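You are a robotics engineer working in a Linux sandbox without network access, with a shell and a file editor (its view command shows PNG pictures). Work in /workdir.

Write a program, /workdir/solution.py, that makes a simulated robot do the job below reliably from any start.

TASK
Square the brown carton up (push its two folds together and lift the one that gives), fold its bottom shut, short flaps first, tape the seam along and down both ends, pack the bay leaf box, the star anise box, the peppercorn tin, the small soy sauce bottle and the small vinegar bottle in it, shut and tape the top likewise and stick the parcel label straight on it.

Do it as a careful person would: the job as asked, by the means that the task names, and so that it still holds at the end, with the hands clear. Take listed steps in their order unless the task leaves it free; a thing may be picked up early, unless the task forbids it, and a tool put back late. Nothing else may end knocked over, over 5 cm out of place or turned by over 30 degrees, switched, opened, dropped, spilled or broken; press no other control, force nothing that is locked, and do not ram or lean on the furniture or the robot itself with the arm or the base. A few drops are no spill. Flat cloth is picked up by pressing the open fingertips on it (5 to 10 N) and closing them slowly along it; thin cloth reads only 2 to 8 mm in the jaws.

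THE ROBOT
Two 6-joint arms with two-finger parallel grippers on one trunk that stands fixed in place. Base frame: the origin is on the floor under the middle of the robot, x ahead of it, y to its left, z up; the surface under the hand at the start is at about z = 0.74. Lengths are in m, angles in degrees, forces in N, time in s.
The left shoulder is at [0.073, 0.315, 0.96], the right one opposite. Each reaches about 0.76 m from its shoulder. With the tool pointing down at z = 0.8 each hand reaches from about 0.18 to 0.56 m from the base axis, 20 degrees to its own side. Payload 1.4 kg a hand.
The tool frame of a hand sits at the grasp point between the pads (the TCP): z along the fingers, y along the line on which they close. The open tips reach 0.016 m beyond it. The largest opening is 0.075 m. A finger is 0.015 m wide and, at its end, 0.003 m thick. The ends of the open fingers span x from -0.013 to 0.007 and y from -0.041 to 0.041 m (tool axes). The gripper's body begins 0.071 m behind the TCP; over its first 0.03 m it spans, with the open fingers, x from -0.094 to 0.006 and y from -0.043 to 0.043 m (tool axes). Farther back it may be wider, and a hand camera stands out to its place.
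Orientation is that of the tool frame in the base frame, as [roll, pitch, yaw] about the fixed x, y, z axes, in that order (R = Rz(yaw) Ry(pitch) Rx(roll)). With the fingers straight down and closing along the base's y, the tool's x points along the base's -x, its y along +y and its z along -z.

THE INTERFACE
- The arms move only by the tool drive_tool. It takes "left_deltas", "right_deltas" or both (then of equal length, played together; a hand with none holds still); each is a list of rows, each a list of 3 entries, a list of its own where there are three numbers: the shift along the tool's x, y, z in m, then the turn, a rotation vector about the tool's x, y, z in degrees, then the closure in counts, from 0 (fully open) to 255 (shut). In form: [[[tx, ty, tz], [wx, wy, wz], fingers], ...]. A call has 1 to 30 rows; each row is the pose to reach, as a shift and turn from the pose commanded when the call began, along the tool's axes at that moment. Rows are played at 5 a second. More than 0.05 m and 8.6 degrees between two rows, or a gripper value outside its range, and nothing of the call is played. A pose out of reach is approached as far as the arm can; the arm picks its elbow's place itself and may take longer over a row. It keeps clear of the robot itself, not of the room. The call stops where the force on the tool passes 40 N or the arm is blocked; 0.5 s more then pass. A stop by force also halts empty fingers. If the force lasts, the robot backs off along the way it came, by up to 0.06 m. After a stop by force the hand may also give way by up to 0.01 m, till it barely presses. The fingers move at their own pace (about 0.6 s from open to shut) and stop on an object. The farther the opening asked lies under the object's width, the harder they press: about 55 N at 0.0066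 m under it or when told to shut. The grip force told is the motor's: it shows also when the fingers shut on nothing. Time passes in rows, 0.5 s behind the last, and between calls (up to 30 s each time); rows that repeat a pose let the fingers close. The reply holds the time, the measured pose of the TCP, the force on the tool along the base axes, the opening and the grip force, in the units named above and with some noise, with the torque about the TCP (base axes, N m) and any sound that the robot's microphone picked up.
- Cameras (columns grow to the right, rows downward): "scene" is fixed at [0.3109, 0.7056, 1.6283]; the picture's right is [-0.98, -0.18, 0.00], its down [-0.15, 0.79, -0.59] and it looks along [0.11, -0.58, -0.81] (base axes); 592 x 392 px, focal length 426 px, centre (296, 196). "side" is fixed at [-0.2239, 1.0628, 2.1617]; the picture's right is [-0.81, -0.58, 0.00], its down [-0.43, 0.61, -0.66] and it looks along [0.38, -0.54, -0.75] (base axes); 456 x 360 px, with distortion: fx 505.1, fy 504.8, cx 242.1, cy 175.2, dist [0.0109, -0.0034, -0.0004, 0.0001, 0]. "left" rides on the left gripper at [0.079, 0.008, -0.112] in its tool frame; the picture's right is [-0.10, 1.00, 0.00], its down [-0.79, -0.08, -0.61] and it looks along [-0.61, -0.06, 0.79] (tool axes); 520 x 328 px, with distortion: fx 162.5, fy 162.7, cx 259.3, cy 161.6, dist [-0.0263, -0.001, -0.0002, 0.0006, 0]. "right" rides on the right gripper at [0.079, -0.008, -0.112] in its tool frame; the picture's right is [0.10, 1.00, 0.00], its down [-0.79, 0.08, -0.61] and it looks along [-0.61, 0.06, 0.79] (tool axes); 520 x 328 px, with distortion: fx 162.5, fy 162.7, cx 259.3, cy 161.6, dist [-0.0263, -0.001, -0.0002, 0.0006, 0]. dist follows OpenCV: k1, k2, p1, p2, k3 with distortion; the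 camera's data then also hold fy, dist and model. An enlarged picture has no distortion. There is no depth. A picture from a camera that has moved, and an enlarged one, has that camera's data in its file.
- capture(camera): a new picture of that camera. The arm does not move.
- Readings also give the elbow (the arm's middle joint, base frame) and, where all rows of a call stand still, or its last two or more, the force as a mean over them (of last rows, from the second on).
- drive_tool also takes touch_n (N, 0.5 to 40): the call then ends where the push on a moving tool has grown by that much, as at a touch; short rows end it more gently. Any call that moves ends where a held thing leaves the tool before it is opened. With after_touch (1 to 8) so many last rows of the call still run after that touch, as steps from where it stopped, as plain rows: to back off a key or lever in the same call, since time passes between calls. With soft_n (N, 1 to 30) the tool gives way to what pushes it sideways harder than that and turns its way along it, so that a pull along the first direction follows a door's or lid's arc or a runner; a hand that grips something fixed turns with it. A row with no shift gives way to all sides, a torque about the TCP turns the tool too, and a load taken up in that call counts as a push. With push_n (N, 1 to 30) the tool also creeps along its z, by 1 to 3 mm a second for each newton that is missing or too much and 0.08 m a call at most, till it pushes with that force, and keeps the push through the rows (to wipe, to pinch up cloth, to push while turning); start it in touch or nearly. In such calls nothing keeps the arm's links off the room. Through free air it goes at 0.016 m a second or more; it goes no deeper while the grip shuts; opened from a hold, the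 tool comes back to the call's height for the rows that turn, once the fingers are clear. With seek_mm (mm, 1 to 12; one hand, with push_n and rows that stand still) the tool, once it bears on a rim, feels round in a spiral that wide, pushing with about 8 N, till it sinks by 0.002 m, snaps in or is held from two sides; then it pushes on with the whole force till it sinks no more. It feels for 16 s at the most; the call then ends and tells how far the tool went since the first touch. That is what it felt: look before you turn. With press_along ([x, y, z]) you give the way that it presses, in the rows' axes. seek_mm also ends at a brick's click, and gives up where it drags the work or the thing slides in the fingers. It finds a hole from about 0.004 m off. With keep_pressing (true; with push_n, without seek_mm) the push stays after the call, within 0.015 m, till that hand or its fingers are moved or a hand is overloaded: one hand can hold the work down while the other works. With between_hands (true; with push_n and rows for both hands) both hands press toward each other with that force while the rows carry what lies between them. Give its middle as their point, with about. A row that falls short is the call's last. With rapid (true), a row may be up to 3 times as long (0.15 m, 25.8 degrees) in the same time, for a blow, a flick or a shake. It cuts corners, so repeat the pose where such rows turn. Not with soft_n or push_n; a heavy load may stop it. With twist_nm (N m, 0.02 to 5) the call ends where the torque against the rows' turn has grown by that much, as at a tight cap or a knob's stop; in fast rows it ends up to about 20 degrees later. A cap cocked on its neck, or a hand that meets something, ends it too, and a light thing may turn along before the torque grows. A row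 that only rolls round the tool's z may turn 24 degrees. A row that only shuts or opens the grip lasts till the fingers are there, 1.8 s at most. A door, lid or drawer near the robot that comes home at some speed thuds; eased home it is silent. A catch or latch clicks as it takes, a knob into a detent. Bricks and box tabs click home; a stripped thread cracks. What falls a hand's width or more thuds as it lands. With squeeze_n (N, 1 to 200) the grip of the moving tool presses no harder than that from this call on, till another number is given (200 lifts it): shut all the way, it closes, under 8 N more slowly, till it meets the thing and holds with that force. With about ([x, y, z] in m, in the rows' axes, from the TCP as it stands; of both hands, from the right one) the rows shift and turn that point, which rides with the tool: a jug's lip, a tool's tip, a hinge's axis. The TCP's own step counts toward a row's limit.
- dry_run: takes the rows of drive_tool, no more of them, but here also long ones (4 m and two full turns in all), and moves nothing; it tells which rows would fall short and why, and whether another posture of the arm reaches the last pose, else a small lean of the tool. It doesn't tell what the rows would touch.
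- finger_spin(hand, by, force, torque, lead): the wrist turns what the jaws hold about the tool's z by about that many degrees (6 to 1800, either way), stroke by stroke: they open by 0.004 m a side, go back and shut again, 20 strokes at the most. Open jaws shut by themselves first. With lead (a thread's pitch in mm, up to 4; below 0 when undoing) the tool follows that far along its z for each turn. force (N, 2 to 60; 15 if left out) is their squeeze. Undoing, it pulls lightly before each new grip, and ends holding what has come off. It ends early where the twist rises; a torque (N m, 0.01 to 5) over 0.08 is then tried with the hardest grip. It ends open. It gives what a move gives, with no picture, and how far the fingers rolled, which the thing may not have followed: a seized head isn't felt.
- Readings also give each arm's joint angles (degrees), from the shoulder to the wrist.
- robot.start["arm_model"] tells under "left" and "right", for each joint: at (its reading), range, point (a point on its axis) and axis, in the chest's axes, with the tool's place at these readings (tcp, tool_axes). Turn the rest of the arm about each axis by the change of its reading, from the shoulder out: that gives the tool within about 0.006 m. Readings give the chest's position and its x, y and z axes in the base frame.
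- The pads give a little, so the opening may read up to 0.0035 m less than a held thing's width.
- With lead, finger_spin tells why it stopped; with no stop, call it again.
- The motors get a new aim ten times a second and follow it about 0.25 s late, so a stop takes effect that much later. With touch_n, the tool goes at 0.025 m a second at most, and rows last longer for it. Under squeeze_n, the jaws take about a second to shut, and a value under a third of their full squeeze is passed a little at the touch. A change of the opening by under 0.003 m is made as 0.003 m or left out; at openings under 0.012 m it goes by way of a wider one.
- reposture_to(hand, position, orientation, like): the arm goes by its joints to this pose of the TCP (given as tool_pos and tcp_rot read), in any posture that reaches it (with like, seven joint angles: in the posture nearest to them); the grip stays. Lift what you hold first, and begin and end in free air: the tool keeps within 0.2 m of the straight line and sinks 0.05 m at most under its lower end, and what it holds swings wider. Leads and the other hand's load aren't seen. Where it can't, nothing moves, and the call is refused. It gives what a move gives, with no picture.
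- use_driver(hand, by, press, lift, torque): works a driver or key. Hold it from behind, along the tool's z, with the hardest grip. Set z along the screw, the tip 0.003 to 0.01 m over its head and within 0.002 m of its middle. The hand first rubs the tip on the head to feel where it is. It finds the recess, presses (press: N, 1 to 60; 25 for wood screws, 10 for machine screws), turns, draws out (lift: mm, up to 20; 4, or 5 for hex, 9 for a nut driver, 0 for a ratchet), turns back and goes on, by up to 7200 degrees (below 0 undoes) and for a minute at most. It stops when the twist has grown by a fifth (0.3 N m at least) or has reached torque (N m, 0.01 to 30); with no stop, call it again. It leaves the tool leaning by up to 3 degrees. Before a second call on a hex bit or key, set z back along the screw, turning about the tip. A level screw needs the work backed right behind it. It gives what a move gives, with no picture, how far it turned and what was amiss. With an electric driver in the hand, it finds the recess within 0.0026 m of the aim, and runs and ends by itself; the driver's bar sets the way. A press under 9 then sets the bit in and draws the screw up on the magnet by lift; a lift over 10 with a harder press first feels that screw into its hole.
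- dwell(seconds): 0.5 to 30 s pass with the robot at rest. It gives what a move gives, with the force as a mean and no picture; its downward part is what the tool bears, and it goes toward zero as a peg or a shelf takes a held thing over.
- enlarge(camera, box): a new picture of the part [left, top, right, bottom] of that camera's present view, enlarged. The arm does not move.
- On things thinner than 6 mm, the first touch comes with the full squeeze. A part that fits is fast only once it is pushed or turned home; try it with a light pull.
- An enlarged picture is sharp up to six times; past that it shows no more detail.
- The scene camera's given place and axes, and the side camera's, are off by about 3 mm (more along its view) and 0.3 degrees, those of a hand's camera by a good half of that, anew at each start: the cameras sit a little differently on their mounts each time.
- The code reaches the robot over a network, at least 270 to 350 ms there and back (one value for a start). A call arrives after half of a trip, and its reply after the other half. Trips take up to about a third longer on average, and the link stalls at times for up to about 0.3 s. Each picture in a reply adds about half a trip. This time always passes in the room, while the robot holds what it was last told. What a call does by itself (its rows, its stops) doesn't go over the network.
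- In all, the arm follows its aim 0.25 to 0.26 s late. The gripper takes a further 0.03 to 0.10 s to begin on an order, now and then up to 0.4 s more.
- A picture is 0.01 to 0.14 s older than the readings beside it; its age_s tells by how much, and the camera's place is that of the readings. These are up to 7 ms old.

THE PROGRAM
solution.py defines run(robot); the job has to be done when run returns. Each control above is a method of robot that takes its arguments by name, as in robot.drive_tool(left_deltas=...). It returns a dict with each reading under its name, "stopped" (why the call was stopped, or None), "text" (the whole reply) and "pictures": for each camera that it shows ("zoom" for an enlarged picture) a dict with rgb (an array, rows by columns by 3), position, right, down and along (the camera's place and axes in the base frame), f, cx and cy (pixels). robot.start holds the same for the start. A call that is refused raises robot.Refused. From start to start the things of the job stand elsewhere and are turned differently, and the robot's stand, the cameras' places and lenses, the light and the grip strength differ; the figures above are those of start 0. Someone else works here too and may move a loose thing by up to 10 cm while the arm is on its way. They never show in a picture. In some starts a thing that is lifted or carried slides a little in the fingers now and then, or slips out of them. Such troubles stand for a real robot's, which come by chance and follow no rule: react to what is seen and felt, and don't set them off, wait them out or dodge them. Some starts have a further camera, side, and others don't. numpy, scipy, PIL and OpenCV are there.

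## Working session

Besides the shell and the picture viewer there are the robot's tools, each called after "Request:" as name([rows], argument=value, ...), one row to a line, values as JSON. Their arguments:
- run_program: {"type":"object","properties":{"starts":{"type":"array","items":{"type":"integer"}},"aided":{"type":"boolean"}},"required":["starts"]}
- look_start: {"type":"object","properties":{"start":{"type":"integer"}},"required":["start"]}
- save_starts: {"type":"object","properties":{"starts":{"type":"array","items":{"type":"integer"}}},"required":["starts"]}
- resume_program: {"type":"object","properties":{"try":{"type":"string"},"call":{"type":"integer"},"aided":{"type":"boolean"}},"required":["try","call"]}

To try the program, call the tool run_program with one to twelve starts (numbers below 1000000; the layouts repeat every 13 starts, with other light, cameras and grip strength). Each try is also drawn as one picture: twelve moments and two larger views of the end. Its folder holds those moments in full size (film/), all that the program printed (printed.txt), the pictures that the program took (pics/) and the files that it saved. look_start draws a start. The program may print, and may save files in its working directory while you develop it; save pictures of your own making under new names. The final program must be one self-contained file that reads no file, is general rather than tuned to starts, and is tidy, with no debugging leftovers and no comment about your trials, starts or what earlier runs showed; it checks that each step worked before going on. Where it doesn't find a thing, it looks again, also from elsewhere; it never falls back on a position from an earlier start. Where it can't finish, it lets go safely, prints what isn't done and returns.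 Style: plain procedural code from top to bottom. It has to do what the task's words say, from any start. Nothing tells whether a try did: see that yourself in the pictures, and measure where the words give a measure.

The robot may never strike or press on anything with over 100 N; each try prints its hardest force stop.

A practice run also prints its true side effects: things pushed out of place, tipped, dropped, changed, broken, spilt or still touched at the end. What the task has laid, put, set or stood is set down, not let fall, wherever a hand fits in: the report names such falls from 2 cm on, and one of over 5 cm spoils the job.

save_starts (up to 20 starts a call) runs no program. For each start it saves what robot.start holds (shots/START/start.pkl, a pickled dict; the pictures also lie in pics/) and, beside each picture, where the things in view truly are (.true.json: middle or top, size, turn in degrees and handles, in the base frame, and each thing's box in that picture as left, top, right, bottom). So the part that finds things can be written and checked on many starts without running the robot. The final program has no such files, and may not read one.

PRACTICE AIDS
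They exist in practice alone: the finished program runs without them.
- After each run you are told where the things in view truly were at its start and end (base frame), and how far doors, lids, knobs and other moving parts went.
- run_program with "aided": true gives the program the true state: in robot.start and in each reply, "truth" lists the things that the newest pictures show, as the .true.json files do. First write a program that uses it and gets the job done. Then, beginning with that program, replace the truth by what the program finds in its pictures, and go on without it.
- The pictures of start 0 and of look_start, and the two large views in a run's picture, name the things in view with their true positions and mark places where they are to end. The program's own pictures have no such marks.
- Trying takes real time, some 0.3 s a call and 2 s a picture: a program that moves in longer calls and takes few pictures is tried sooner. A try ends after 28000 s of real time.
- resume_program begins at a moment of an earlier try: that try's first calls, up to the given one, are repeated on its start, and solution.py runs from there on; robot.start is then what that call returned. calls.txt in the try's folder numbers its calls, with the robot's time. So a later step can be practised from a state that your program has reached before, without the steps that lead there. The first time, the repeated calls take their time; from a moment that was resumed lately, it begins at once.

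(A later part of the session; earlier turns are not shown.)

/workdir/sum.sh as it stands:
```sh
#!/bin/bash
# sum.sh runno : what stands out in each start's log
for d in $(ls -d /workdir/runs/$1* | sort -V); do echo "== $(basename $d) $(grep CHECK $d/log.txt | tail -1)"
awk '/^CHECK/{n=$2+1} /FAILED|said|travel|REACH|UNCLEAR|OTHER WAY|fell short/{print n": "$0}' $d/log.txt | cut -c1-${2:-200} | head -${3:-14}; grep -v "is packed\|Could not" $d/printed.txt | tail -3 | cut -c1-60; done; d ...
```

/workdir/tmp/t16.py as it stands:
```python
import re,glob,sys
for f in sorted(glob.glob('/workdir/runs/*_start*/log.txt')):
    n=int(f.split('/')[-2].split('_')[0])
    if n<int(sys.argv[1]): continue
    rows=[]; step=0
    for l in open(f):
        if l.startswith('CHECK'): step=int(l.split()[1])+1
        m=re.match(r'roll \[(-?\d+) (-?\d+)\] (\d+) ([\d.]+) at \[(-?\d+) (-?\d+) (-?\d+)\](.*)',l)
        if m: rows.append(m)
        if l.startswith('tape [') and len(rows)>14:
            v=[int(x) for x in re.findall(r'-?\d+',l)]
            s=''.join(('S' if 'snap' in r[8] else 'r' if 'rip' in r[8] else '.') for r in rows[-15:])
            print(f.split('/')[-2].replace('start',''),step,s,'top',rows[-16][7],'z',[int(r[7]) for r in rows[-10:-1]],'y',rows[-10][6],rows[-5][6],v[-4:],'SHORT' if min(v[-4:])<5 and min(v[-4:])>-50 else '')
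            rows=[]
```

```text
The carton is packed, taped and labelled.

start 98: the program ran to its end; ended at 1787 s after 923 calls; force stops 0; side effects: none; picture: runs/108_start98/film.png
truly, at the start (base frame, m): brown carton middle [0.388, 0.051, 0.742], turned -91.0 degrees; bay leaf box middle [0.421, 0.314, 0.76], turned -1.0 degrees; brown carton inside top [0.343, 0.052, 0.818], turned -91.0 degrees; star anise box middle [0.423, 0.444, 0.764], turned -1.0 degrees; peppercorn tin middle [0.506, 0.482, 0.772], turned -1.0 degrees; small soy sauce bottle middle [0.505, 0.272, 0.784], turned -1.0 degrees; small vinegar bottle middle [0.506, 0.377, 0.784], turned -1.0 degrees; parcel label middle [0.421, -0.468, 0.815], turned -81.0 degrees; label feeder middle [0.447, -0.464, 0.777], turned -81.0 degrees; red tape gun middle [0.399, -0.29, 0.769], turned 0.0 degrees; brown carton right bottom flap middle [0.3, -0.132, 0.744], turned to -0.0 degrees (shut 90.0, open 0.0); brown carton right wall middle [0.385, -0.134, 0.744], turned to 2.0 degrees (shut 90.0, open 0.0); brown carton back bottom flap middle [0.296, -0.097, 0.751], turned to 0.0 degrees (shut 90.0, open 0.0); brown carton back wall middle [0.385, -0.099, 0.751], turned to 178.0 degrees (shut 90.0, open 0.0); goods tray middle [0.464, 0.378, 0.746], turned -1.0 degrees; brown carton back top flap middle [0.474, -0.1, 0.751], turned to 0.0 degrees (shut 90.0, open 0.0)
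truly, at the end (base frame, m): brown carton middle [0.447, -0.09, 0.792], turned 167.0 degrees; bay leaf box middle [0.522, 0.0, 0.763], turned -102.0 degrees; brown carton inside top [0.463, -0.015, 0.748], turned 167.0 degrees; star anise box middle [0.527, -0.004, 0.799], turned -103.0 degrees; peppercorn tin middle [0.528, -0.079, 0.775], turned 31.0 degrees; small soy sauce bottle middle [0.454, 0.011, 0.784], turned 100.0 degrees; small vinegar bottle middle [0.446, -0.041, 0.784], turned 81.0 degrees; parcel label middle [0.456, -0.042, 0.845], turned -102.0 degrees; red tape gun middle [0.399, -0.292, 0.769], turned 2.0 degrees; label feeder middle [0.447, -0.464, 0.777], turned -81.0 degrees; goods tray middle [0.464, 0.378, 0.746], turned -1.0 degrees; brown carton front top flap middle [0.455, -0.053, 0.843], turned to 90.1 degrees (shut 90.0, open 0.0); brown carton right top flap middle [0.39, 0.002, 0.835], turned to 96.1 degrees (shut 90.0, open 0.0); brown carton right wall middle [0.353, 0.01, 0.792], turned to 89.3 degrees (shut 90.0, open 0.0); brown carton back top flap middle [0.47, 0.023, 0.843], turned to 90.1 degrees (shut 90.0, open 0.0); brown carton back wall middle [0.478, 0.06, 0.792], turned to 90.7 degrees (shut 90.0, open 0.0)
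truly, parts that move: brown carton right bottom flap turns from 90 (shut) to 0 (open) degrees: -0 at the start, -0.4 to 108.7 on the way, 89.7 at the end; brown carton right wall turns from 90 (shut) to 0 (open) degrees: 2 at the start, 2 to 135 on the way, 89.3 at the end; brown carton back bottom flap turns from 90 (shut) to 0 (open) degrees: 0 at the start, -1.8 to 90.3 on the way, 90 at the end; brown carton back wall turns from 90 (shut) to 0 (open) degrees: 178 at the start, 45 to 178 on the way, 90.7 at the end; brown carton back top flap turns from 90 (shut) to 0 (open) degrees: 0 at the start, -0.5 to 90.3 on the way, 90.1 at the end; brown carton left bottom flap turns from 90 (shut) to 0 (open) degrees: 0 at the start, 0 to 156.4 on the way, 89.7 at the end; brown carton left top flap turns from 90 (shut) to 0 (open) degrees: 0 at the start, -1.6 to 103.3 on the way, 89.8 at the end; brown carton left wall turns from 90 (shut) to 0 (open) degrees: 2 at the start, 2 to 135 on the way, 89.3 at the end
The carton is packed, taped and labelled.

start 112: the program ran to its end; ended at 1788 s after 879 calls; force stops 0; side effects: none; picture: runs/108_start112/film.png
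truly, at the start (base frame, m): brown carton middle [0.41, 0.2, 0.742], turned -90.0 degrees; bay leaf box middle [0.483, 0.465, 0.76], turned 18.0 degrees; brown carton inside top [0.365, 0.2, 0.818], turned -90.0 degrees; star anise box middle [0.443, 0.589, 0.764], turned 18.0 degrees; peppercorn tin middle [0.509, 0.652, 0.772], turned 18.0 degrees; small soy sauce bottle middle [0.575, 0.452, 0.784], turned 18.0 degrees; small vinegar bottle middle [0.543, 0.553, 0.784], turned 18.0 degrees; parcel label middle [0.389, -0.308, 0.815], turned -101.0 degrees; brown carton back bottom flap middle [0.321, 0.05, 0.751], turned to 0.0 degrees (shut 90.0, open 0.0); brown carton back wall middle [0.41, 0.05, 0.751], turned to 178.0 degrees (shut 90.0, open 0.0); red tape gun middle [0.409, -0.12, 0.769], turned -7.0 degrees; brown carton front bottom flap middle [0.321, 0.2, 0.742], turned to 0.0 degrees (shut 90.0, open 0.0); brown carton back top flap middle [0.499, 0.05, 0.751], turned to 0.0 degrees (shut 90.0, open 0.0); brown carton left bottom flap middle [0.325, 0.235, 0.748], turned to 0.0 degrees (shut 90.0, open 0.0); brown carton left wall middle [0.41, 0.235, 0.748], turned to 2.0 degrees (shut 90.0, open 0.0); brown carton front top flap middle [0.499, 0.2, 0.742], turned to 0.0 degrees (shut 90.0, open 0.0)
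truly, at the end (base frame, m): brown carton middle [0.319, 0.109, 0.792], turned 137.0 degrees; bay leaf box middle [0.427, 0.152, 0.763], turned -132.0 degrees; brown carton inside top [0.371, 0.165, 0.748], turned 137.0 degrees; star anise box middle [0.433, 0.143, 0.799], turned -132.0 degrees; peppercorn tin middle [0.388, 0.081, 0.775], turned -36.0 degrees; small soy sauce bottle middle [0.378, 0.194, 0.784], turned 171.0 degrees; small vinegar bottle middle [0.346, 0.152, 0.784], turned 179.0 degrees; parcel label middle [0.32, -0.37, 0.773], turned 62.0 degrees; label feeder middle [0.414, -0.313, 0.777], turned -101.0 degrees; brown carton right top flap middle [0.317, 0.216, 0.839], turned to 90.1 degrees (shut 90.0, open 0.0); red tape gun middle [0.26, -0.456, 0.769], turned 31.0 degrees; brown carton right wall middle [0.289, 0.241, 0.792], turned to 89.7 degrees (shut 90.0, open 0.0); brown carton back top flap middle [0.397, 0.194, 0.843], turned to 90.2 degrees (shut 90.0, open 0.0); brown carton front top flap middle [0.345, 0.137, 0.843], turned to 90.2 degrees (shut 90.0, open 0.0); brown carton back wall middle [0.423, 0.223, 0.792], turned to 90.3 degrees (shut 90.0, open 0.0); brown carton left top flap middle [0.425, 0.116, 0.839], turned to 89.9 degrees (shut 90.0, open 0.0)
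truly, parts that move: brown carton back bottom flap turns from 90 (shut) to 0 (open) degrees: 0 at the start, -2.2 to 90.3 on the way, 90 at the end; brown carton back wall turns from 90 (shut) to 0 (open) degrees: 178 at the start, 45 to 178 on the way, 90.3 at the end; brown carton front bottom flap turns from 90 (shut) to 0 (open) degrees: 0 at the start, -0.4 to 90.3 on the way, 90 at the end; brown carton back top flap turns from 90 (shut) to 0 (open) degrees: 0 at the start, 0 to 90.3 on the way, 90.2 at the end; brown carton left bottom flap turns from 90 (shut) to 0 (open) degrees: 0 at the start, 0 to 143.5 on the way, 89.7 at the end; brown carton left wall turns from 90 (shut) to 0 (open) degrees: 2 at the start, 2 to 135 on the way, 89.7 at the end; brown carton front top flap turns from 90 (shut) to 0 (open) degrees: 0 at the start, -1.2 to 90.3 on the way, 90.2 at the end; brown carton left top flap turns from 90 (shut) to 0 (open) degrees: 0 at the start, -1.1 to 104.2 on the way, 89.9 at the end
Could not lay the label on it: the label is not to be seen.
Could not lay the label on it: the label is not to be seen.
Not done: lay the label on it; press the label on; put the tape gun back.

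start 100: the program ran to its end; ended at 1800 s after 883 calls; force stops 0; side effects: none; picture: runs/108_start100/film.png
truly, at the start (base frame, m): brown carton middle [0.487, -0.004, 0.742], turned -88.0 degrees; bay leaf box middle [0.609, 0.205, 0.76], turned 65.0 degrees; brown carton inside top [0.442, -0.005, 0.818], turned -88.0 degrees; star anise box middle [0.491, 0.261, 0.764], turned 65.0 degrees; peppercorn tin middle [0.49, 0.352, 0.772], turned 65.0 degrees; small soy sauce bottle middle [0.681, 0.264, 0.784], turned 65.0 degrees; small vinegar bottle middle [0.586, 0.309, 0.784], turned 65.0 degrees; parcel label middle [0.496, -0.502, 0.815], turned -97.0 degrees; brown carton back bottom flap middle [0.402, -0.156, 0.751], turned to 0.0 degrees (shut 90.0, open 0.0); brown carton right bottom flap middle [0.407, -0.191, 0.744], turned to -0.0 degrees (shut 90.0, open 0.0); brown carton front bottom flap middle [0.398, -0.007, 0.742], turned to 0.0 degrees (shut 90.0, open 0.0); brown carton left bottom flap middle [0.401, 0.029, 0.748], turned to 0.0 degrees (shut 90.0, open 0.0); brown carton back wall middle [0.491, -0.154, 0.751], turned to 178.0 degrees (shut 90.0, open 0.0); brown carton right wall middle [0.492, -0.189, 0.744], turned to 2.0 degrees (shut 90.0, open 0.0); brown carton left wall middle [0.486, 0.031, 0.748], turned to 2.0 degrees (shut 90.0, open 0.0); brown carton back top flap middle [0.58, -0.152, 0.751], turned to 0.0 degrees (shut 90.0, open 0.0)
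truly, at the end (base frame, m): brown carton middle [0.46, -0.084, 0.792], turned 175.0 degrees; bay leaf box middle [0.52, 0.016, 0.803], turned 86.0 degrees; brown carton inside top [0.466, -0.007, 0.748], turned 175.0 degrees; star anise box middle [0.531, 0.016, 0.767], turned 86.0 degrees; peppercorn tin middle [0.533, -0.057, 0.775], turned 124.0 degrees; small soy sauce bottle middle [0.456, -0.032, 0.784], turned -79.0 degrees; small vinegar bottle middle [0.454, 0.02, 0.786], turned 144.0 degrees; parcel label middle [0.46, -0.036, 0.845], turned -94.0 degrees; red tape gun middle [0.503, -0.345, 0.769], turned 4.0 degrees; brown carton front top flap middle [0.463, -0.046, 0.843], turned to 90.1 degrees (shut 90.0, open 0.0); label feeder middle [0.522, -0.506, 0.777], turned -97.0 degrees; brown carton back wall middle [0.472, 0.069, 0.792], turned to 90.3 degrees (shut 90.0, open 0.0); brown carton right top flap middle [0.393, -0.001, 0.836], turned to 94.1 degrees (shut 90.0, open 0.0); brown carton back top flap middle [0.469, 0.031, 0.843], turned to 90.0 degrees (shut 90.0, open 0.0); goods tray middle [0.568, 0.271, 0.746], turned 65.0 degrees; brown carton right wall middle [0.355, 0.002, 0.792], turned to 89.7 degrees (shut 90.0, open 0.0)
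truly, parts that move: brown carton back bottom flap turns from 90 (shut) to 0 (open) degrees: 0 at the start, -3.1 to 90.3 on the way, 90 at the end; brown carton right bottom flap turns from 90 (shut) to 0 (open) degrees: -0 at the start, -1.5 to 108.6 on the way, 89.7 at the end; brown carton front bottom flap turns from 90 (shut) to 0 (open) degrees: 0 at the start, -1.5 to 90.3 on the way, 90 at the end; brown carton left bottom flap turns from 90 (shut) to 0 (open) degrees: 0 at the start, -0.8 to 154 on the way, 89.7 at the end; brown carton back wall turns from 90 (shut) to 0 (open) degrees: 178 at the start, 45 to 178 on the way, 90.3 at the end; brown carton right wall turns from 90 (shut) to 0 (open) degrees: 2 at the start, 2 to 135 on the way, 89.7 at the end; brown carton left wall turns from 90 (shut) to 0 (open) degrees: 2 at the start, 2 to 135 on the way, 89.7 at the end; brown carton back top flap turns from 90 (shut) to 0 (open) degrees: 0 at the start, -0.2 to 90.2 on the way, 90 at the end
Could not pack the goods: the arm stopped in row 4 (left hand): the held thing left the tool; the commanded pose is now the measured one.
The carton is packed, taped and labelled.

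start 101: the program ran to its end; ended at 1873 s after 918 calls; force stops 0; side effects: none; picture: runs/108_start101/film.png
truly, at the start (base frame, m): bay leaf box middle [0.439, 0.399, 0.76], turned 177.0 degrees; brown carton inside top [0.365, 0.05, 0.818], turned -90.0 degrees; star anise box middle [0.433, 0.269, 0.764], turned 177.0 degrees; peppercorn tin middle [0.349, 0.233, 0.772], turned 177.0 degrees; small soy sauce bottle middle [0.357, 0.443, 0.784], turned 177.0 degrees; small vinegar bottle middle [0.352, 0.338, 0.784], turned 177.0 degrees; parcel label middle [0.445, -0.462, 0.815], turned -86.0 degrees; brown carton back bottom flap middle [0.321, -0.1, 0.751], turned to 0.0 degrees (shut 90.0, open 0.0); brown carton front bottom flap middle [0.321, 0.05, 0.742], turned to 0.0 degrees (shut 90.0, open 0.0); brown carton left bottom flap middle [0.325, 0.085, 0.748], turned to 0.0 degrees (shut 90.0, open 0.0); goods tray middle [0.394, 0.336, 0.746], turned 177.0 degrees; brown carton back wall middle [0.41, -0.1, 0.751], turned to 178.0 degrees (shut 90.0, open 0.0); brown carton left wall middle [0.41, 0.085, 0.748], turned to 2.0 degrees (shut 90.0, open 0.0); brown carton back top flap middle [0.499, -0.1, 0.751], turned to 0.0 degrees (shut 90.0, open 0.0); brown carton front top flap middle [0.499, 0.05, 0.742], turned to 0.0 degrees (shut 90.0, open 0.0); brown carton left top flap middle [0.495, 0.085, 0.748], turned to 0.0 degrees (shut 90.0, open 0.0)
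truly, at the end (base frame, m): brown carton middle [0.464, -0.136, 0.792], turned -165.0 degrees; bay leaf box middle [0.488, -0.023, 0.803], turned 106.0 degrees; brown carton inside top [0.444, -0.062, 0.748], turned -165.0 degrees; small soy sauce bottle middle [0.441, -0.091, 0.784], turned -104.0 degrees; small vinegar bottle middle [0.426, -0.041, 0.784], turned -78.0 degrees; parcel label middle [0.454, -0.093, 0.845], turned -77.0 degrees; goods tray middle [0.394, 0.336, 0.746], turned 177.0 degrees; red tape gun middle [0.439, -0.304, 0.769], turned 0.0 degrees; brown carton right top flap middle [0.373, -0.081, 0.839], turned to 90.8 degrees (shut 90.0, open 0.0); brown carton right wall middle [0.336, -0.09, 0.792], turned to 89.9 degrees (shut 90.0, open 0.0); label feeder middle [0.47, -0.461, 0.777], turned -86.0 degrees; brown carton front top flap middle [0.454, -0.1, 0.843], turned to 90.1 degrees (shut 90.0, open 0.0); brown carton back top flap middle [0.434, -0.025, 0.843], turned to 90.1 degrees (shut 90.0, open 0.0); brown carton front bottom flap middle [0.454, -0.099, 0.742], turned to 90.0 degrees (shut 90.0, open 0.0); brown carton left top flap middle [0.515, -0.043, 0.839], turned to 89.8 degrees (shut 90.0, open 0.0); brown carton back wall middle [0.424, 0.012, 0.793], turned to 90.1 degrees (shut 90.0, open 0.0)
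truly, parts that move: brown carton back bottom flap turns from 90 (shut) to 0 (open) degrees: 0 at the start, -1.3 to 90.3 on the way, 90 at the end; brown carton front bottom flap turns from 90 (shut) to 0 (open) degrees: 0 at the start, 0 to 90.4 on the way, 90 at the end; brown carton left bottom flap turns from 90 (shut) to 0 (open) degrees: 0 at the start, -0.2 to 154.5 on the way, 89.7 at the end; brown carton back wall turns from 90 (shut) to 0 (open) degrees: 178 at the start, 45 to 178 on the way, 90.1 at the end; brown carton left wall turns from 90 (shut) to 0 (open) degrees: 2 at the start, 2 to 135 on the way, 89.9 at the end; brown carton back top flap turns from 90 (shut) to 0 (open) degrees: 0 at the start, -1.8 to 90.3 on the way, 90.1 at the end; brown carton front top flap turns from 90 (shut) to 0 (open) degrees: 0 at the start, -1.4 to 90.3 on the way, 90.1 at the end; brown carton left top flap turns from 90 (shut) to 0 (open) degrees: 0 at the start, -0.9 to 104.4 on the way, 89.8 at the end
The carton is packed, taped and labelled.
```

```bash
cd /workdir && ./sum.sh 108 170 8; python3 tmp/t16.py 108; for r in runs/108_start*; do echo "== $r"; awk '/CHECK 9 /{f=1;next} /CHECK 10 /{f=0} f' $r/log.txt | grep -E "^ *(place|nip \[|carton|FAILED)" | cut -c1-110 | sed -n '1p;3,6p'; done
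```

```text
== 108_start91 CHECK 13 put the tape gun back t=2121.1 cpu=167 11:30 285MB
5: FAILED the tape does not lie all along the seam ['Traceback (most recent call last):', ' step()', ' File "solution.py", line 2043, in tape_seam']
5: carton [523 -144] moved [13 -3] 3 0.30/0.56/446 0.30/0.56/445 miss [-1 3] 0 OTHER WAY
== 108_start92 CHECK 13 put the tape gun back t=2089.6 cpu=180 11:29 308MB
5: FAILED the tape does not lie all along the seam ['Traceback (most recent call last):', ' step()', ' File "solution.py", line 2043, in tape_seam']
== 108_start93 CHECK 13 put the tape gun back t=1808.4 cpu=147 11:21 282MB
== 108_start94 CHECK 13 put the tape gun back t=1871.7 cpu=149 11:24 284MB
: travel right room 0.2 4
9: REACH ['right hand out of reach, approached as far as the arm can: row 3 (row 3: the arm would meet the other arm; short by 0.004 m and 1.0 degrees)'] [(array([74., 16
11: said 1634.4 stopped in row 5 (right hand): the held thing left the tool; the commanded pose is now the measured one
11: FAILED the arm stopped in row 5 (right hand): the held thing left the tool; the commanded pose is now the measured one [' lay_label(take_label())', ' File "solution.p
13: said 1822.7 stopped in row 3 (right hand): the held thing left the tool; the commanded pose is now the measured one
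13: FAILED the arm stopped in row 3 (right hand): the held thing left the tool; the commanded pose is now the measured one [' lay_gun(home)', ' File "solution.py", line 1
== 108_start96 CHECK 13 put the tape gun back t=1995.8 cpu=156 11:28 283MB
5: FAILED the tape does not lie all along the seam ['Traceback (most recent call last):', ' step()', ' File "solution.py", line 2043, in tape_seam']
11: travel left room 0.07 4
11: REACH ["right hand out of reach, approached as far as the arm can: row 1 (row 1: the arm can't take that pose from this posture; short by 0.0 m and 3.0 degrees)"] [(a
== 108_start97 CHECK 13 put the tape gun back t=1856.6 cpu=161 11:23 301MB
== 108_start98 CHECK 13 put the tape gun back t=1786.8 cpu=171 11:21 302MB
== 108_start100 CHECK 13 put the tape gun back t=1799.3 cpu=148 11:22 284MB
7: said 1049.8 stopped in row 4 (left hand): the held thing left the tool; the commanded pose is now the measured one
7: FAILED the arm stopped in row 4 (left hand): the held thing left the tool; the commanded pose is now the measured one [' if ways_to_take(name, grip[None])[2].max() < 0
== 108_start101 CHECK 13 put the tape gun back t=1873.3 cpu=167 11:24 306MB
7: REACH ["left hand out of reach, approached as far as the arm can: row 1 (row 1: the arm can't take that pose from this posture; short by 0.0 m and 3.0 degrees)"] [(arr
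== 108_start112 CHECK 10 move it off the tape gun's place t=1682.9 cpu=152 11:19 310MB
11: FAILED the label is not to be seen [' File "solution.py", line 2760, in attempt', ' ~~~~^^', ' lay_label(take_label())', ' File "solution.py", line 2513, in take_labe
11: FAILED the label is not to be seen [' File "solution.py", line 2760, in attempt', ' ~~~~^^', ' lay_label(take_label())', ' File "solution.py", line 2513, in take_labe
Not done: lay the label on it; press the label on; put the t
11:35:29
108_100 5 .....rr.....S.. top 65 z [42, 37, 23, 15, 4, -6, -15, 0, 9] y 121 101 [28, 27, 27, 23] 
108_100 9 ....r.r.rS.rS.. top 62 z [38, 34, 21, 12, 1, -9, -13, -2, 6] y 124 116 [29, 26, 24, 23] 
108_101 5 .....rr.....S.. top 65 z [44, 35, 21, 13, 3, -7, -13, -3, 6] y 112 94 [25, 25, 23, 10] 
108_101 9 .....rr.rS.rS.. top 62 z [40, 32, 21, 11, 1, -8, -12, -3, 6] y 126 125 [22, 21, 20, 20] 
108_112 5 .....rr.r...S.. top 58 z [41, 33, 23, 11, 1, -9, -16, -7, 2] y 100 80 [27, 27, 25, 25] 
108_112 9 ....r..rrS.rS.. top 62 z [37, 35, 22, 10, 1, -8, -14, -2, 6] y 117 117 [22, 21, 20, 20] 
108_91 5 .....rr....S... top 66 z [44, 37, 25, 12, 4, -4, -12, -2, 5] y 102 73 [27, 25, 23, 17] 
108_91 5 .....rr.r..S... top 28 z [41, 30, 21, 11, 0, -8, -8, 2, 8] y 105 102 [24, 24, 22, 22] 
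108_91 9 .....rr.rS.S... top 65 z [38, 36, 24, 14, 4, -7, -9, 1, 10] y 125 125 [23, 20, 21, 20] 
108_92 5 .....r.rr..S... top 68 z [46, 41, 24, 16, 6, -3, -9, 3, 10] y 111 87 [25, 27, 26, 26] 
108_92 5 .....rr.r..S... top 23 z [40, 30, 22, 11, 2, -8, -9, 1, 8] y 106 104 [26, 27, 26, 26] 
108_92 9 ....r...rS.S... top 68 z [40, 38, 29, 16, 8, -3, -3, 6, 15] y 130 129 [24, 23, 22, 22] 
108_93 5 .....r.rr..S... top 66 z [42, 39, 24, 13, 4, -4, -14, -1, 6] y 107 91 [24, 20, 21, 20] 
108_93 9 ....rrr.rS.rS.. top 68 z [42, 40, 27, 17, 6, -3, -6, 7, 16] y 126 124 [23, 20, 21, 21] 
108_94 5 .....r.rr...S.. top 64 z [42, 37, 25, 13, 3, -6, -12, -3, 8] y 118 116 [25, 25, 24, 24] 
108_94 9 ....rr.rrS.rS.. top 66 z [41, 40, 30, 16, 6, -5, -11, 1, 11] y 124 124 [22, 21, 21, 20] 
108_96 5 .....rr.r..S... top 49 z [46, 34, 21, 13, 4, -5, -15, -5, 3] y 93 78 [23, 21, 21, 20] 
108_96 5 ....r.r.r...S.. top 67 z [39, 36, 25, 14, 5, -4, -9, 4, 12] y 126 126 [-99, -99, -99, -99] 
108_96 9 .......rrS.rS.. top 68 z [42, 40, 28, 16, 5, -4, -6, 4, 12] y 119 119 [23, 21, 21, 21] 
108_97 5 .....r.rr..S... top 63 z [44, 36, 22, 14, 4, -5, -14, -3, 5] y 105 86 [22, 21, 21, 21] 
108_97 9 ....r..rr.SrS.. top 63 z [38, 34, 22, 12, 3, -6, -11, -1, 7] y 127 127 [22, 22, 22, 22] 
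108_98 5 ....r.r.r..S... top 47 z [41, 33, 23, 12, 2, -7, -18, -6, 2] y 101 85 [28, 27, 28, 28] 
108_98 9 ....r..rrS.S... top 60 z [35, 33, 19, 8, -2, -10, -15, -5, 3] y 122 122 [23, 21, 22, 21] 
== runs/108_start100
place [0.465 -0.01 ] 90 score 0.68
nip [454 -26 824] 8 [0 -1 -1] [12 4 -1]
nip [449 -10 824] 8 [0 1 -1] [13 4 -1]
nip [449 -10 824] 3 [2 -2 4] [11 10 -12]
nip [449 -10 824] 0 [-5 -5 12] [13 10 -10]
== runs/108_start101
place [0.44 -0.06] 110 score 0.66
nip [446 -132 824] 0 [-1 4 -13] [-1 0 1]
carton [441 -61] moved [1 -1] 5 0.27/0.32/397 miss [-1 -3] 0
== runs/108_start112
place [0.365 0.165] 50 score 0.5
nip [353 175 824] 0 [-2 1 2] [1 2 -16]
carton [366 169] moved [1 4] 3 0.30/0.32/311 miss [0 2] 0
== runs/108_start91
place [0.49 -0.06] 100 score 0.69
carton [487 -55] moved [-3 5] 2 0.29/0.41/304 miss [-3 2] 1
== runs/108_start92
place [0.465 -0.035] 100 score 0.67
nip [469 -136 824] 0 [0 5 -13] [-2 2 0]
carton [463 -35] moved [-2 0] 3 0.23/0.45/413 miss [1 -3] -0
== runs/108_start93
place [0.465 -0.035] 90 score 0.61
carton [470 -34] moved [5 1] 8 0.28/0.47/274 miss [0 1] -1
== runs/108_start94
place [0.44 0.04] 90 score 0.3
carton [453 35] moved [13 -5] 6 0.24/0.43/243 miss [1 3] 0
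== runs/108_start96
place [0.44 -0.135] 110 score 0.64
nip [461 -144 824] 0 [0 4 -12] [-1 -1 3]
nip [425 -140 824] 0 [3 4 -14] [-5 -6 -1]
carton [453 -141] moved [13 -6] 8 0.26/0.42/284 miss [-1 -3] 0
== runs/108_start97
place [0.44 0.04] 90 score 0.64
carton [441 40] moved [1 0] 1 0.27/0.34/446 miss [3 -3] -0
== runs/108_start98
place [0.465 -0.01 ] 80 score 0.04
nip [450 -7 824] 0 [-2 -4 0] [1 2 -13]
carton [469 -13] moved [4 -3] 2 0.29/0.40/484 miss [3 2] -0
```

```bash
cd /workdir && for s in 112 94; do echo == $s; awk '/CHECK 10 /{f=1;next} f' runs/108_start$s/log.txt | cut -c1-200 | grep -v "^last"; done; ls runs/108_start112/pics | grep png | tail -42 | tr '\n' ' '
```

```text
== 112
label grip [-60 -1 24 0] 0.66
seen label [0.382 -0.307 0.815] -102 0.57 miss [-7 1] -1 [0.53 0.52 0.49 0.45]
label on [50 6] 56.7 0.49 miss [29 -494] -85
label grip [-60 -1 24 0] 0.66
seen label [0.36 -0.384 0.815] -93 0.29 miss [-7 -153] 39 [0.29 0.28 0.26 0.24]
seen label [0.336 -0.374 0.815] -106 0.27 miss [-31 -143] 25 [0.29 0.29 0.28 0.27]
seen label [0.404 -0.336 0.815] -14 0.54 miss [61 -75] -141 [0.35 0.33 0.27 0.24]
label grip [-45 1 32 0] 0.62
seen label [0.34 -0.436 0.815] -38 0.13 miss [-15 -50] -115 [0.13 0.13 0.09 0.08]
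seen label [0.34 -0.435 0.815] -39 0.14 miss [-15 -49] -116 [0.15 0.14 0.1 0.06]
seen label [0.291 -0.427 0.815] -59 0.05 miss [-29 -57] -121 [0.05 0.04 0.04 -0.06]
FAILED the label is not to be seen [' File "solution.py", line 2760, in attempt', ' ~~~~^^', ' lay_label(take_label())', ' File "solution.py", line 2513, in take_label', ' File "solution.py", line 121
carton [365 169] moved [0 1] 0 0.30/0.33/308 miss [0 2] 0
label grip [-45 1 32 0] 0.62
seen label [0.377 -0.262 0.815] -128 0.16 miss [57 108] 170 [0.11 0.1 0.08 0.06]
seen label [0.379 -0.26 0.815] -129 0.18 miss [59 110] 169 [0.11 0.09 0.08 0.03]
seen label [0.288 -0.427 0.815] -60 0.05 miss [-32 -57] -122 [0.05 0.04 0.04 -0.01]
FAILED the label is not to be seen [' File "solution.py", line 2760, in attempt', ' ~~~~^^', ' lay_label(take_label())', ' File "solution.py", line 2513, in take_label', ' File "solution.py", line 121
== 94
label grip [30 1 32 180] 0.75
seen label [0.445 -0.306 0.815] -89 0.8 miss [1 4] 1 [0.71 0.7 0.7 0.7 ]
said 1634.4 stopped in row 5 (right hand): the held thing left the tool; the commanded pose is now the measured one
FAILED the arm stopped in row 5 (right hand): the held thing left the tool; the commanded pose is now the measured one [' lay_label(take_label())', ' File "solution.py", line 2522, in take_label', ' ~
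carton [452 35] moved [-1 0] 0 0.26/0.70/244 miss [-1 3] 0
label grip [30 1 32 180] 0.75
seen label [0.444 -0.306 0.815] -89 0.78 miss [1 2] 2 [0.71 0.71 0.7 0.7 ]
label on [13 -43] 6.8 0.41 miss [-42 -311] 17
carton [453 37] moved [0 2] 0 0.25/0.32/238 miss [0 5] -0
label on [-1 11] -2.8 0.68 miss [2 4] 2
CHECK 11 lay the label on it t=1712.4 cpu=142 11:20 284MB
dab left 10 0.92
carton [450 36] moved [-2 -1] 0 0.22/0.64/252 miss [1 4] 1
label on [-1 12] -4.0 0.81 miss [6 4] 1
CHECK 12 press the label on t=1799.8 cpu=144 11:22 284MB
carry grip 1 score 0.9
seen gun [0.293 -0.444 0.769] 31 0.65 miss [4 6] 3 [0.63 0.63 0.41 0.39]
gun grip [3 1 -2] [0.6 -0.2 -0.1] 0.0218
said 1822.7 stopped in row 3 (right hand): the held thing left the tool; the commanded pose is now the measured one
FAILED the arm stopped in row 3 (right hand): the held thing left the tool; the commanded pose is now the measured one [' lay_gun(home)', ' File "solution.py", line 1376, in lay_gun', ' ~~^^^^^^^^^^^^
carton [449 35] moved [-1 -1] 0 0.23/0.63/248 miss [-1 2] 1
carry grip 1 score 1.0
seen gun [0.409 -0.166 0.769] -10 0.74 miss [-2 5] -0 [0.71 0.53 0.49 0.48]
carry grip 2 score 1.0
seen gun [0.407 -0.163 0.769] -8 0.68 miss [-4 8] 2 [0.67 0.51 0.47 0.46]
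gun grip [-1 -1 -1] [0.1 -0.6 0.2] 0.0218
seen gun [0.438 -0.15 0.769] 2 0.68 miss [2 8] 2 [0.65 0.53 0.46 0.41]
CHECK 13 put the tape gun back t=1871.7 cpu=149 11:24 284MB
865_zoom.png 866_left.png 867_zoom.png 870_zoom.png 871_zoom.png 872_right.png 882_zoom.png 883_zoom.png 887_zoom.png 888_zoom.png 889_right.png 890_zoom.png 891_zoom.png 892_right.png 894_zoom.png 895_zoom.png 896_right.png 898_zoom.png 899_zoom.png 900_right.png 901_zoom.png 902_zoom.png 903_right.png 905_zoom.png 906_zoom.png 907_right.png 908_zoom.png 909_zoom.png 917_zoom.png 918_zoom.png 919_left.png 921_zoom.png 922_zoom.png 923_right.png 924_zoom.png 925_zoom.png 926_right.png 928_zoom.png 929_zoom.png 930_right.png 931_zoom.png 932_zoom.png 
```

```bash
cd /workdir && ls && cat new/k_tape.py
```

```text
__pycache__
dev
exp
last.sh
mk.py
new
new_bak102
new_bak103
new_bak104
new_bak107
old
pics
runs
shots
solution.py
src
start0
sum.sh
tmp
x
# ---------------------------------------------------------------- taping a seam

LOW, LEVEL, RIM = TOP - 0.058, TOP + ROLLER_RADIUS, END + ROLLER_RADIUS
GUN_WAY = [(-END - 0.035, LOW, 86), (-RIM, TOP + 0.02, 86), (0.0, LEVEL, 75), (0.07, LEVEL, 40), (RIM, TOP, 40), (RIM + 0.02, TOP, 40), (RIM, LOW, 64), (RIM, LOW, 40)]
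STEADIES = np.array([tip_at([x, y, TOP], leaning(way, tilt, roll)) for x in (0.035, 0.048, 0.06) for y in (0.05, 0.01, -0.03) for way in (-120, -150)
                     for tilt in (38, 48) for roll in range(-180, 180, 30)])


def on_roof(above):
    """The left hand, in the carton's frame, with a fingertip on each long flap."""
    return tip_at([0, 0.08, TOP + above], aim([0, -sin(47), -cos(47)], X))


def gun_outline(B, *stop):
    T = B @ rolling(*stop) @ WORKING
    return np.vstack([outline("right", T), carried(B @ rolling(*stop), GUN_BALLS)])


def press_room(B, poses, blocks, balls):
    """The room that the left hand has for pressing on the shut carton at B with each of some poses."""
    return np.min([ease("left", moved(B @ poses, above * UP), blocks + carton_blocks(B, SHUT, SHUT), balls) for above in (0, 0.04)], 0)


def press_down(T, force):
    """Brings the left fingertips from above to the top of the carton at the pose T and presses there."""
    travel("left", moved(T, 0.04 * UP), room(), 0.0)
    for above, push in ((0.015, 0), (0, 0.4 * force), (0, force)):
        servo({"left": effort(moved(T, above * UP), -push * UP, free=UP * (above == 0))})


def steadying(B):
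    """The left hand's pose for holding the carton down beside the seam while the gun is at its left end, and the room it has."""
    score = press_room(B, STEADIES, room("carton", "gun"), np.vstack([gun_outline(B, *stop) for stop in GUN_WAY[3:]]))
    k = (np.minimum(score, 0.65) + 0.2 * score + STEADIES[:, :2, 3] @ [-8, 2]).argmax()
    return STEADIES[k], score[k]


def taping_place(height):
    load = carried(inv(WORKING), GUN_BALLS)
    needs = [("right", rolling(*stop) @ WORKING, 0.022, load) for stop in GUN_WAY[::-1]]
    needs += [("left", T, 0.045, None) for T in (on_roof(0), on_roof(0.09), backed(corner_grip("near", 46, S["slant"]), 0.038))]
    needs += [(hand, pose((PIVOT if height == ON_FLAPS else WAIST) + 0.035 * SIDE[hand] * X) @ nips(hand)[0][::2], WIDE, None) for hand in HANDS]

    def between_hands(B):
        first = ease("left", B @ on_roof(0)[None], (), np.vstack([gun_outline(B, *stop) for stop in GUN_WAY[:3]]), 0.045)[0]
        log("     ", B[:2, 3], round(yaw_of(B)), first.round(2), steadying(B)[1].round(2)) if S.get("verbose") else None  #dbg
        return min(first, steadying(B)[1])

    return best_place(needs, height, np.arange(35, 71, 5), between_hands, leftmost=0.0)[0]


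def press_roof():
    """Presses both long flaps shut with the left hand, and keeps them so."""
    for _ in range(4):
        travel("left", S["things"]["carton"] @ on_roof(0.095), room(), WIDE)
        stayed = find_carton(["left"])
        if S["upper"] != SHUT and not close(S["things"]["carton"], S["taping place"], 0.025, 9):
            drag("near", pinch_long_flap("near"), S["taping place"])
        elif stayed:
            break
    B = S["things"]["carton"]
    go("left", B @ on_roof(0.065), step=0.015)
    shutting = [(0.04, 2, WIDE), (0.03, 7, 0.065), (0.02, 10, 0.05), (0.01, 12, 0.04)] if S["upper"] != SHUT else [(0.012, 0, 0.034), (0, 6, 0.034)]
    for above, force, S["opening"]["left"] in [(0.055, 0, WIDE), *shutting, (0, 15, 0.034), (0, 15, 0.034)]:
        miss = servo({"left": effort(B @ on_roof(above), -force * UP, free=UP * (above == 0))})["left"]
    log("  roof", mm(miss), truth_line("roof"))  #dbg
    if abs(miss[2]) > 0.012:
        raise Trouble("the long flaps do not lie flat")
    expect(B, SHUT, S["lower"])


def roll_to(y, z, slope, way, force):
    """Takes the gun's roller to y and z over the seam, pushing along a way; returns the y and z where it has got to."""
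    B = S["things"]["carton"]
    G, way = B @ rolling(y, z, slope), B[:3, :3] @ way
    T = G @ WORKING
    moment = np.cross(apply(G, ROLLER) - T[:3, 3], force * way)
    S["trim"]["right"] = S["trim"]["right"] - way * (way @ S["trim"]["right"])
    miss = servo({"right": effort(T, force * way, moment, way, apply(inv(WORKING), ROLLER))}, 0.012)["right"] @ B[:3, :3]
    log("  roll", mm([y, z]), round(slope), round(force, 1), "at", mm(miss + [0, y, z]), "trim", mm(S["trim"]["right"] @ B[:3, :3]), true_roller(), said())  #dbg
    if np.linalg.norm(miss) > 0.075:
        raise Trouble("the tape gun has lost the carton")
    return np.array([y, z]) + miss[1:]


def working_grip():
    if gun_room(S["things"]["gun"], WORKING[None])[0] < 0.15:
        park_gun()
    return WORKING


def roll_on_top(y, slope):
    """Rolls the gun along the carton's top to y; returns the roller's height."""
    z = roll_to(y, LEVEL, slope, -UP, 5)[1]
    if z < LEVEL - 0.016:
        raise Trouble("the tape gun has slipped off the carton's top")
    return z


def tape_up():
    """Rolls the tape up the carton's right end and sets the roller on its top; the carton's place is put right by where the wall is felt."""
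    travel("right", S["things"]["carton"] @ rolling(*GUN_WAY[0]) @ WORKING, room())
    for y in (-RIM - 0.02, -RIM - 0.008):
        roll_to(y, LOW, 86, NONE, 0)
    for force in (2, 5, 5):
        wall = roll_to(-RIM, LOW, 86, Y, force)[0]
    wall = max([roll_to(wall, z, 86, Y, np.interp(z, [TOP - 0.03, TOP], [5, 3]))[0] for z in np.linspace(LOW, TOP - 0.002, 7)[1:]][:-1])
    slid = max(0, wall + RIM - 0.009)
    S["things"]["carton"] = S["things"]["carton"] @ pose(slid * Y)
    for start in wall - slid + np.array([0.024, 0.038]):
        for back, above, force in ((0.024, 0.016, 0), (0.012, 0.014, 0), (0, 0.01, 0), (0, 0, 2.5), (0, 0, 5)):
            z = roll_to(start - back, LEVEL + above, 86, -UP * (force > 0), force)[1]
        if z > LEVEL - 0.012:
            return start
    raise Trouble("the tape gun does not get onto the carton's top")


def tape_along(start):
    """Rolls the tape along the seam, while the left hand moves from the flaps to beside the seam; returns the roller's height and that hand's pose."""
    B = S["things"]["carton"]
    for y in np.linspace(start, 0.0, 7)[1:]:
        roll_on_top(y, np.interp(y, [-0.1, -0.03], [86, 75]))
    go("left", here("left"), backed(here("left"), 0.1), step=0.015)
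    travel("left", rest_pose("left"), room(), 0.0)
    for y in np.linspace(0.0, 0.07, 5)[1:]:
        top = roll_on_top(y, np.interp(y, [0, 0.07], [75, 40]))
    steady = B @ steadying(B)[0]
    press_down(steady, 16)
    for y, force in ((0.085, 6), (0.093, 6), (0.101, 5.5), (0.109, 3.5)):
        roll_to(y, top, 40, -UP, force)
    return top, steady


def tape_down(top, steady):
    """Rolls the tape down the carton's left end, cuts it and takes both hands away."""
    for y, z in ((END + 0.004, top + 0.003), (RIM + 0.02, top), (RIM + 0.02, top - 0.024), (RIM + 0.008, top - 0.024)):
        reached = roll_to(y, z, 40, NONE, 0)
    if reached[1] > top - 0.012:
        raise Trouble("the tape gun does not get over the carton's edge")
    wall = roll_to(RIM, z, 40, -Y, 2.5)[0]
    servo({"left": effort(steady, 3.5 * S["things"]["carton"][:3, 1] - 16 * UP, free=UP)})
    for z in np.linspace(z, top - LEVEL + LOW, 6):
        wall = max(roll_to(wall, z, 40, -Y, 6.5)[0], RIM - 0.025)
    for slope in (48, 56, 64):
        roll_to(wall, z, slope, -Y, 4.5)
    roll_to(wall + 0.02, z, 50, NONE, 0)
    go("left", here("left"), backed(here("left"), 0.08), step=0.015)
    rest("left")
    go("right", S["things"]["carton"] @ rolling(wall + 0.03, TOP + 0.07, 50) @ WORKING, step=0.015)


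def look_at_tape():
    """Looks at the shut carton's right end and, for as long as some of the tape does not show, from elsewhere; tells whether none is missing."""
    pictures = []
    for hand, place, facing in (("right", [0, -END, 0.03], -Y), ("left", [0, 0.04, TOP], unit(Y + UP)), ("right", [0, -0.04, TOP], UP)):
        B = S["things"]["carton"]
        travel(hand, lookout(hand, apply(B, place), B[:3, :3] @ facing), room())
        if not pictures:
            find_carton()
        pictures += glance(S["things"]["carton"][:3, 3])
        for picture in pictures[-3:]: keep("taped", picture["rgb"])  #dbg
        rest(hand)
        shows = tape_shows(pictures)
        if shows.min() > 0:
            break
    return S["upper"] == SHUT and shows.min() >= 0


def tape_seam():
    """Lays one strip of tape up the carton's right end, along the seam and down its left end, and looks at it."""
    take_gun(working_grip)
    press_roof()
    tape_down(*tape_along(tape_up()))
    lay_gun(S["held"]["right"]["place"])
    if not look_at_tape():
        raise Trouble("the tape does not lie all along the seam")
```

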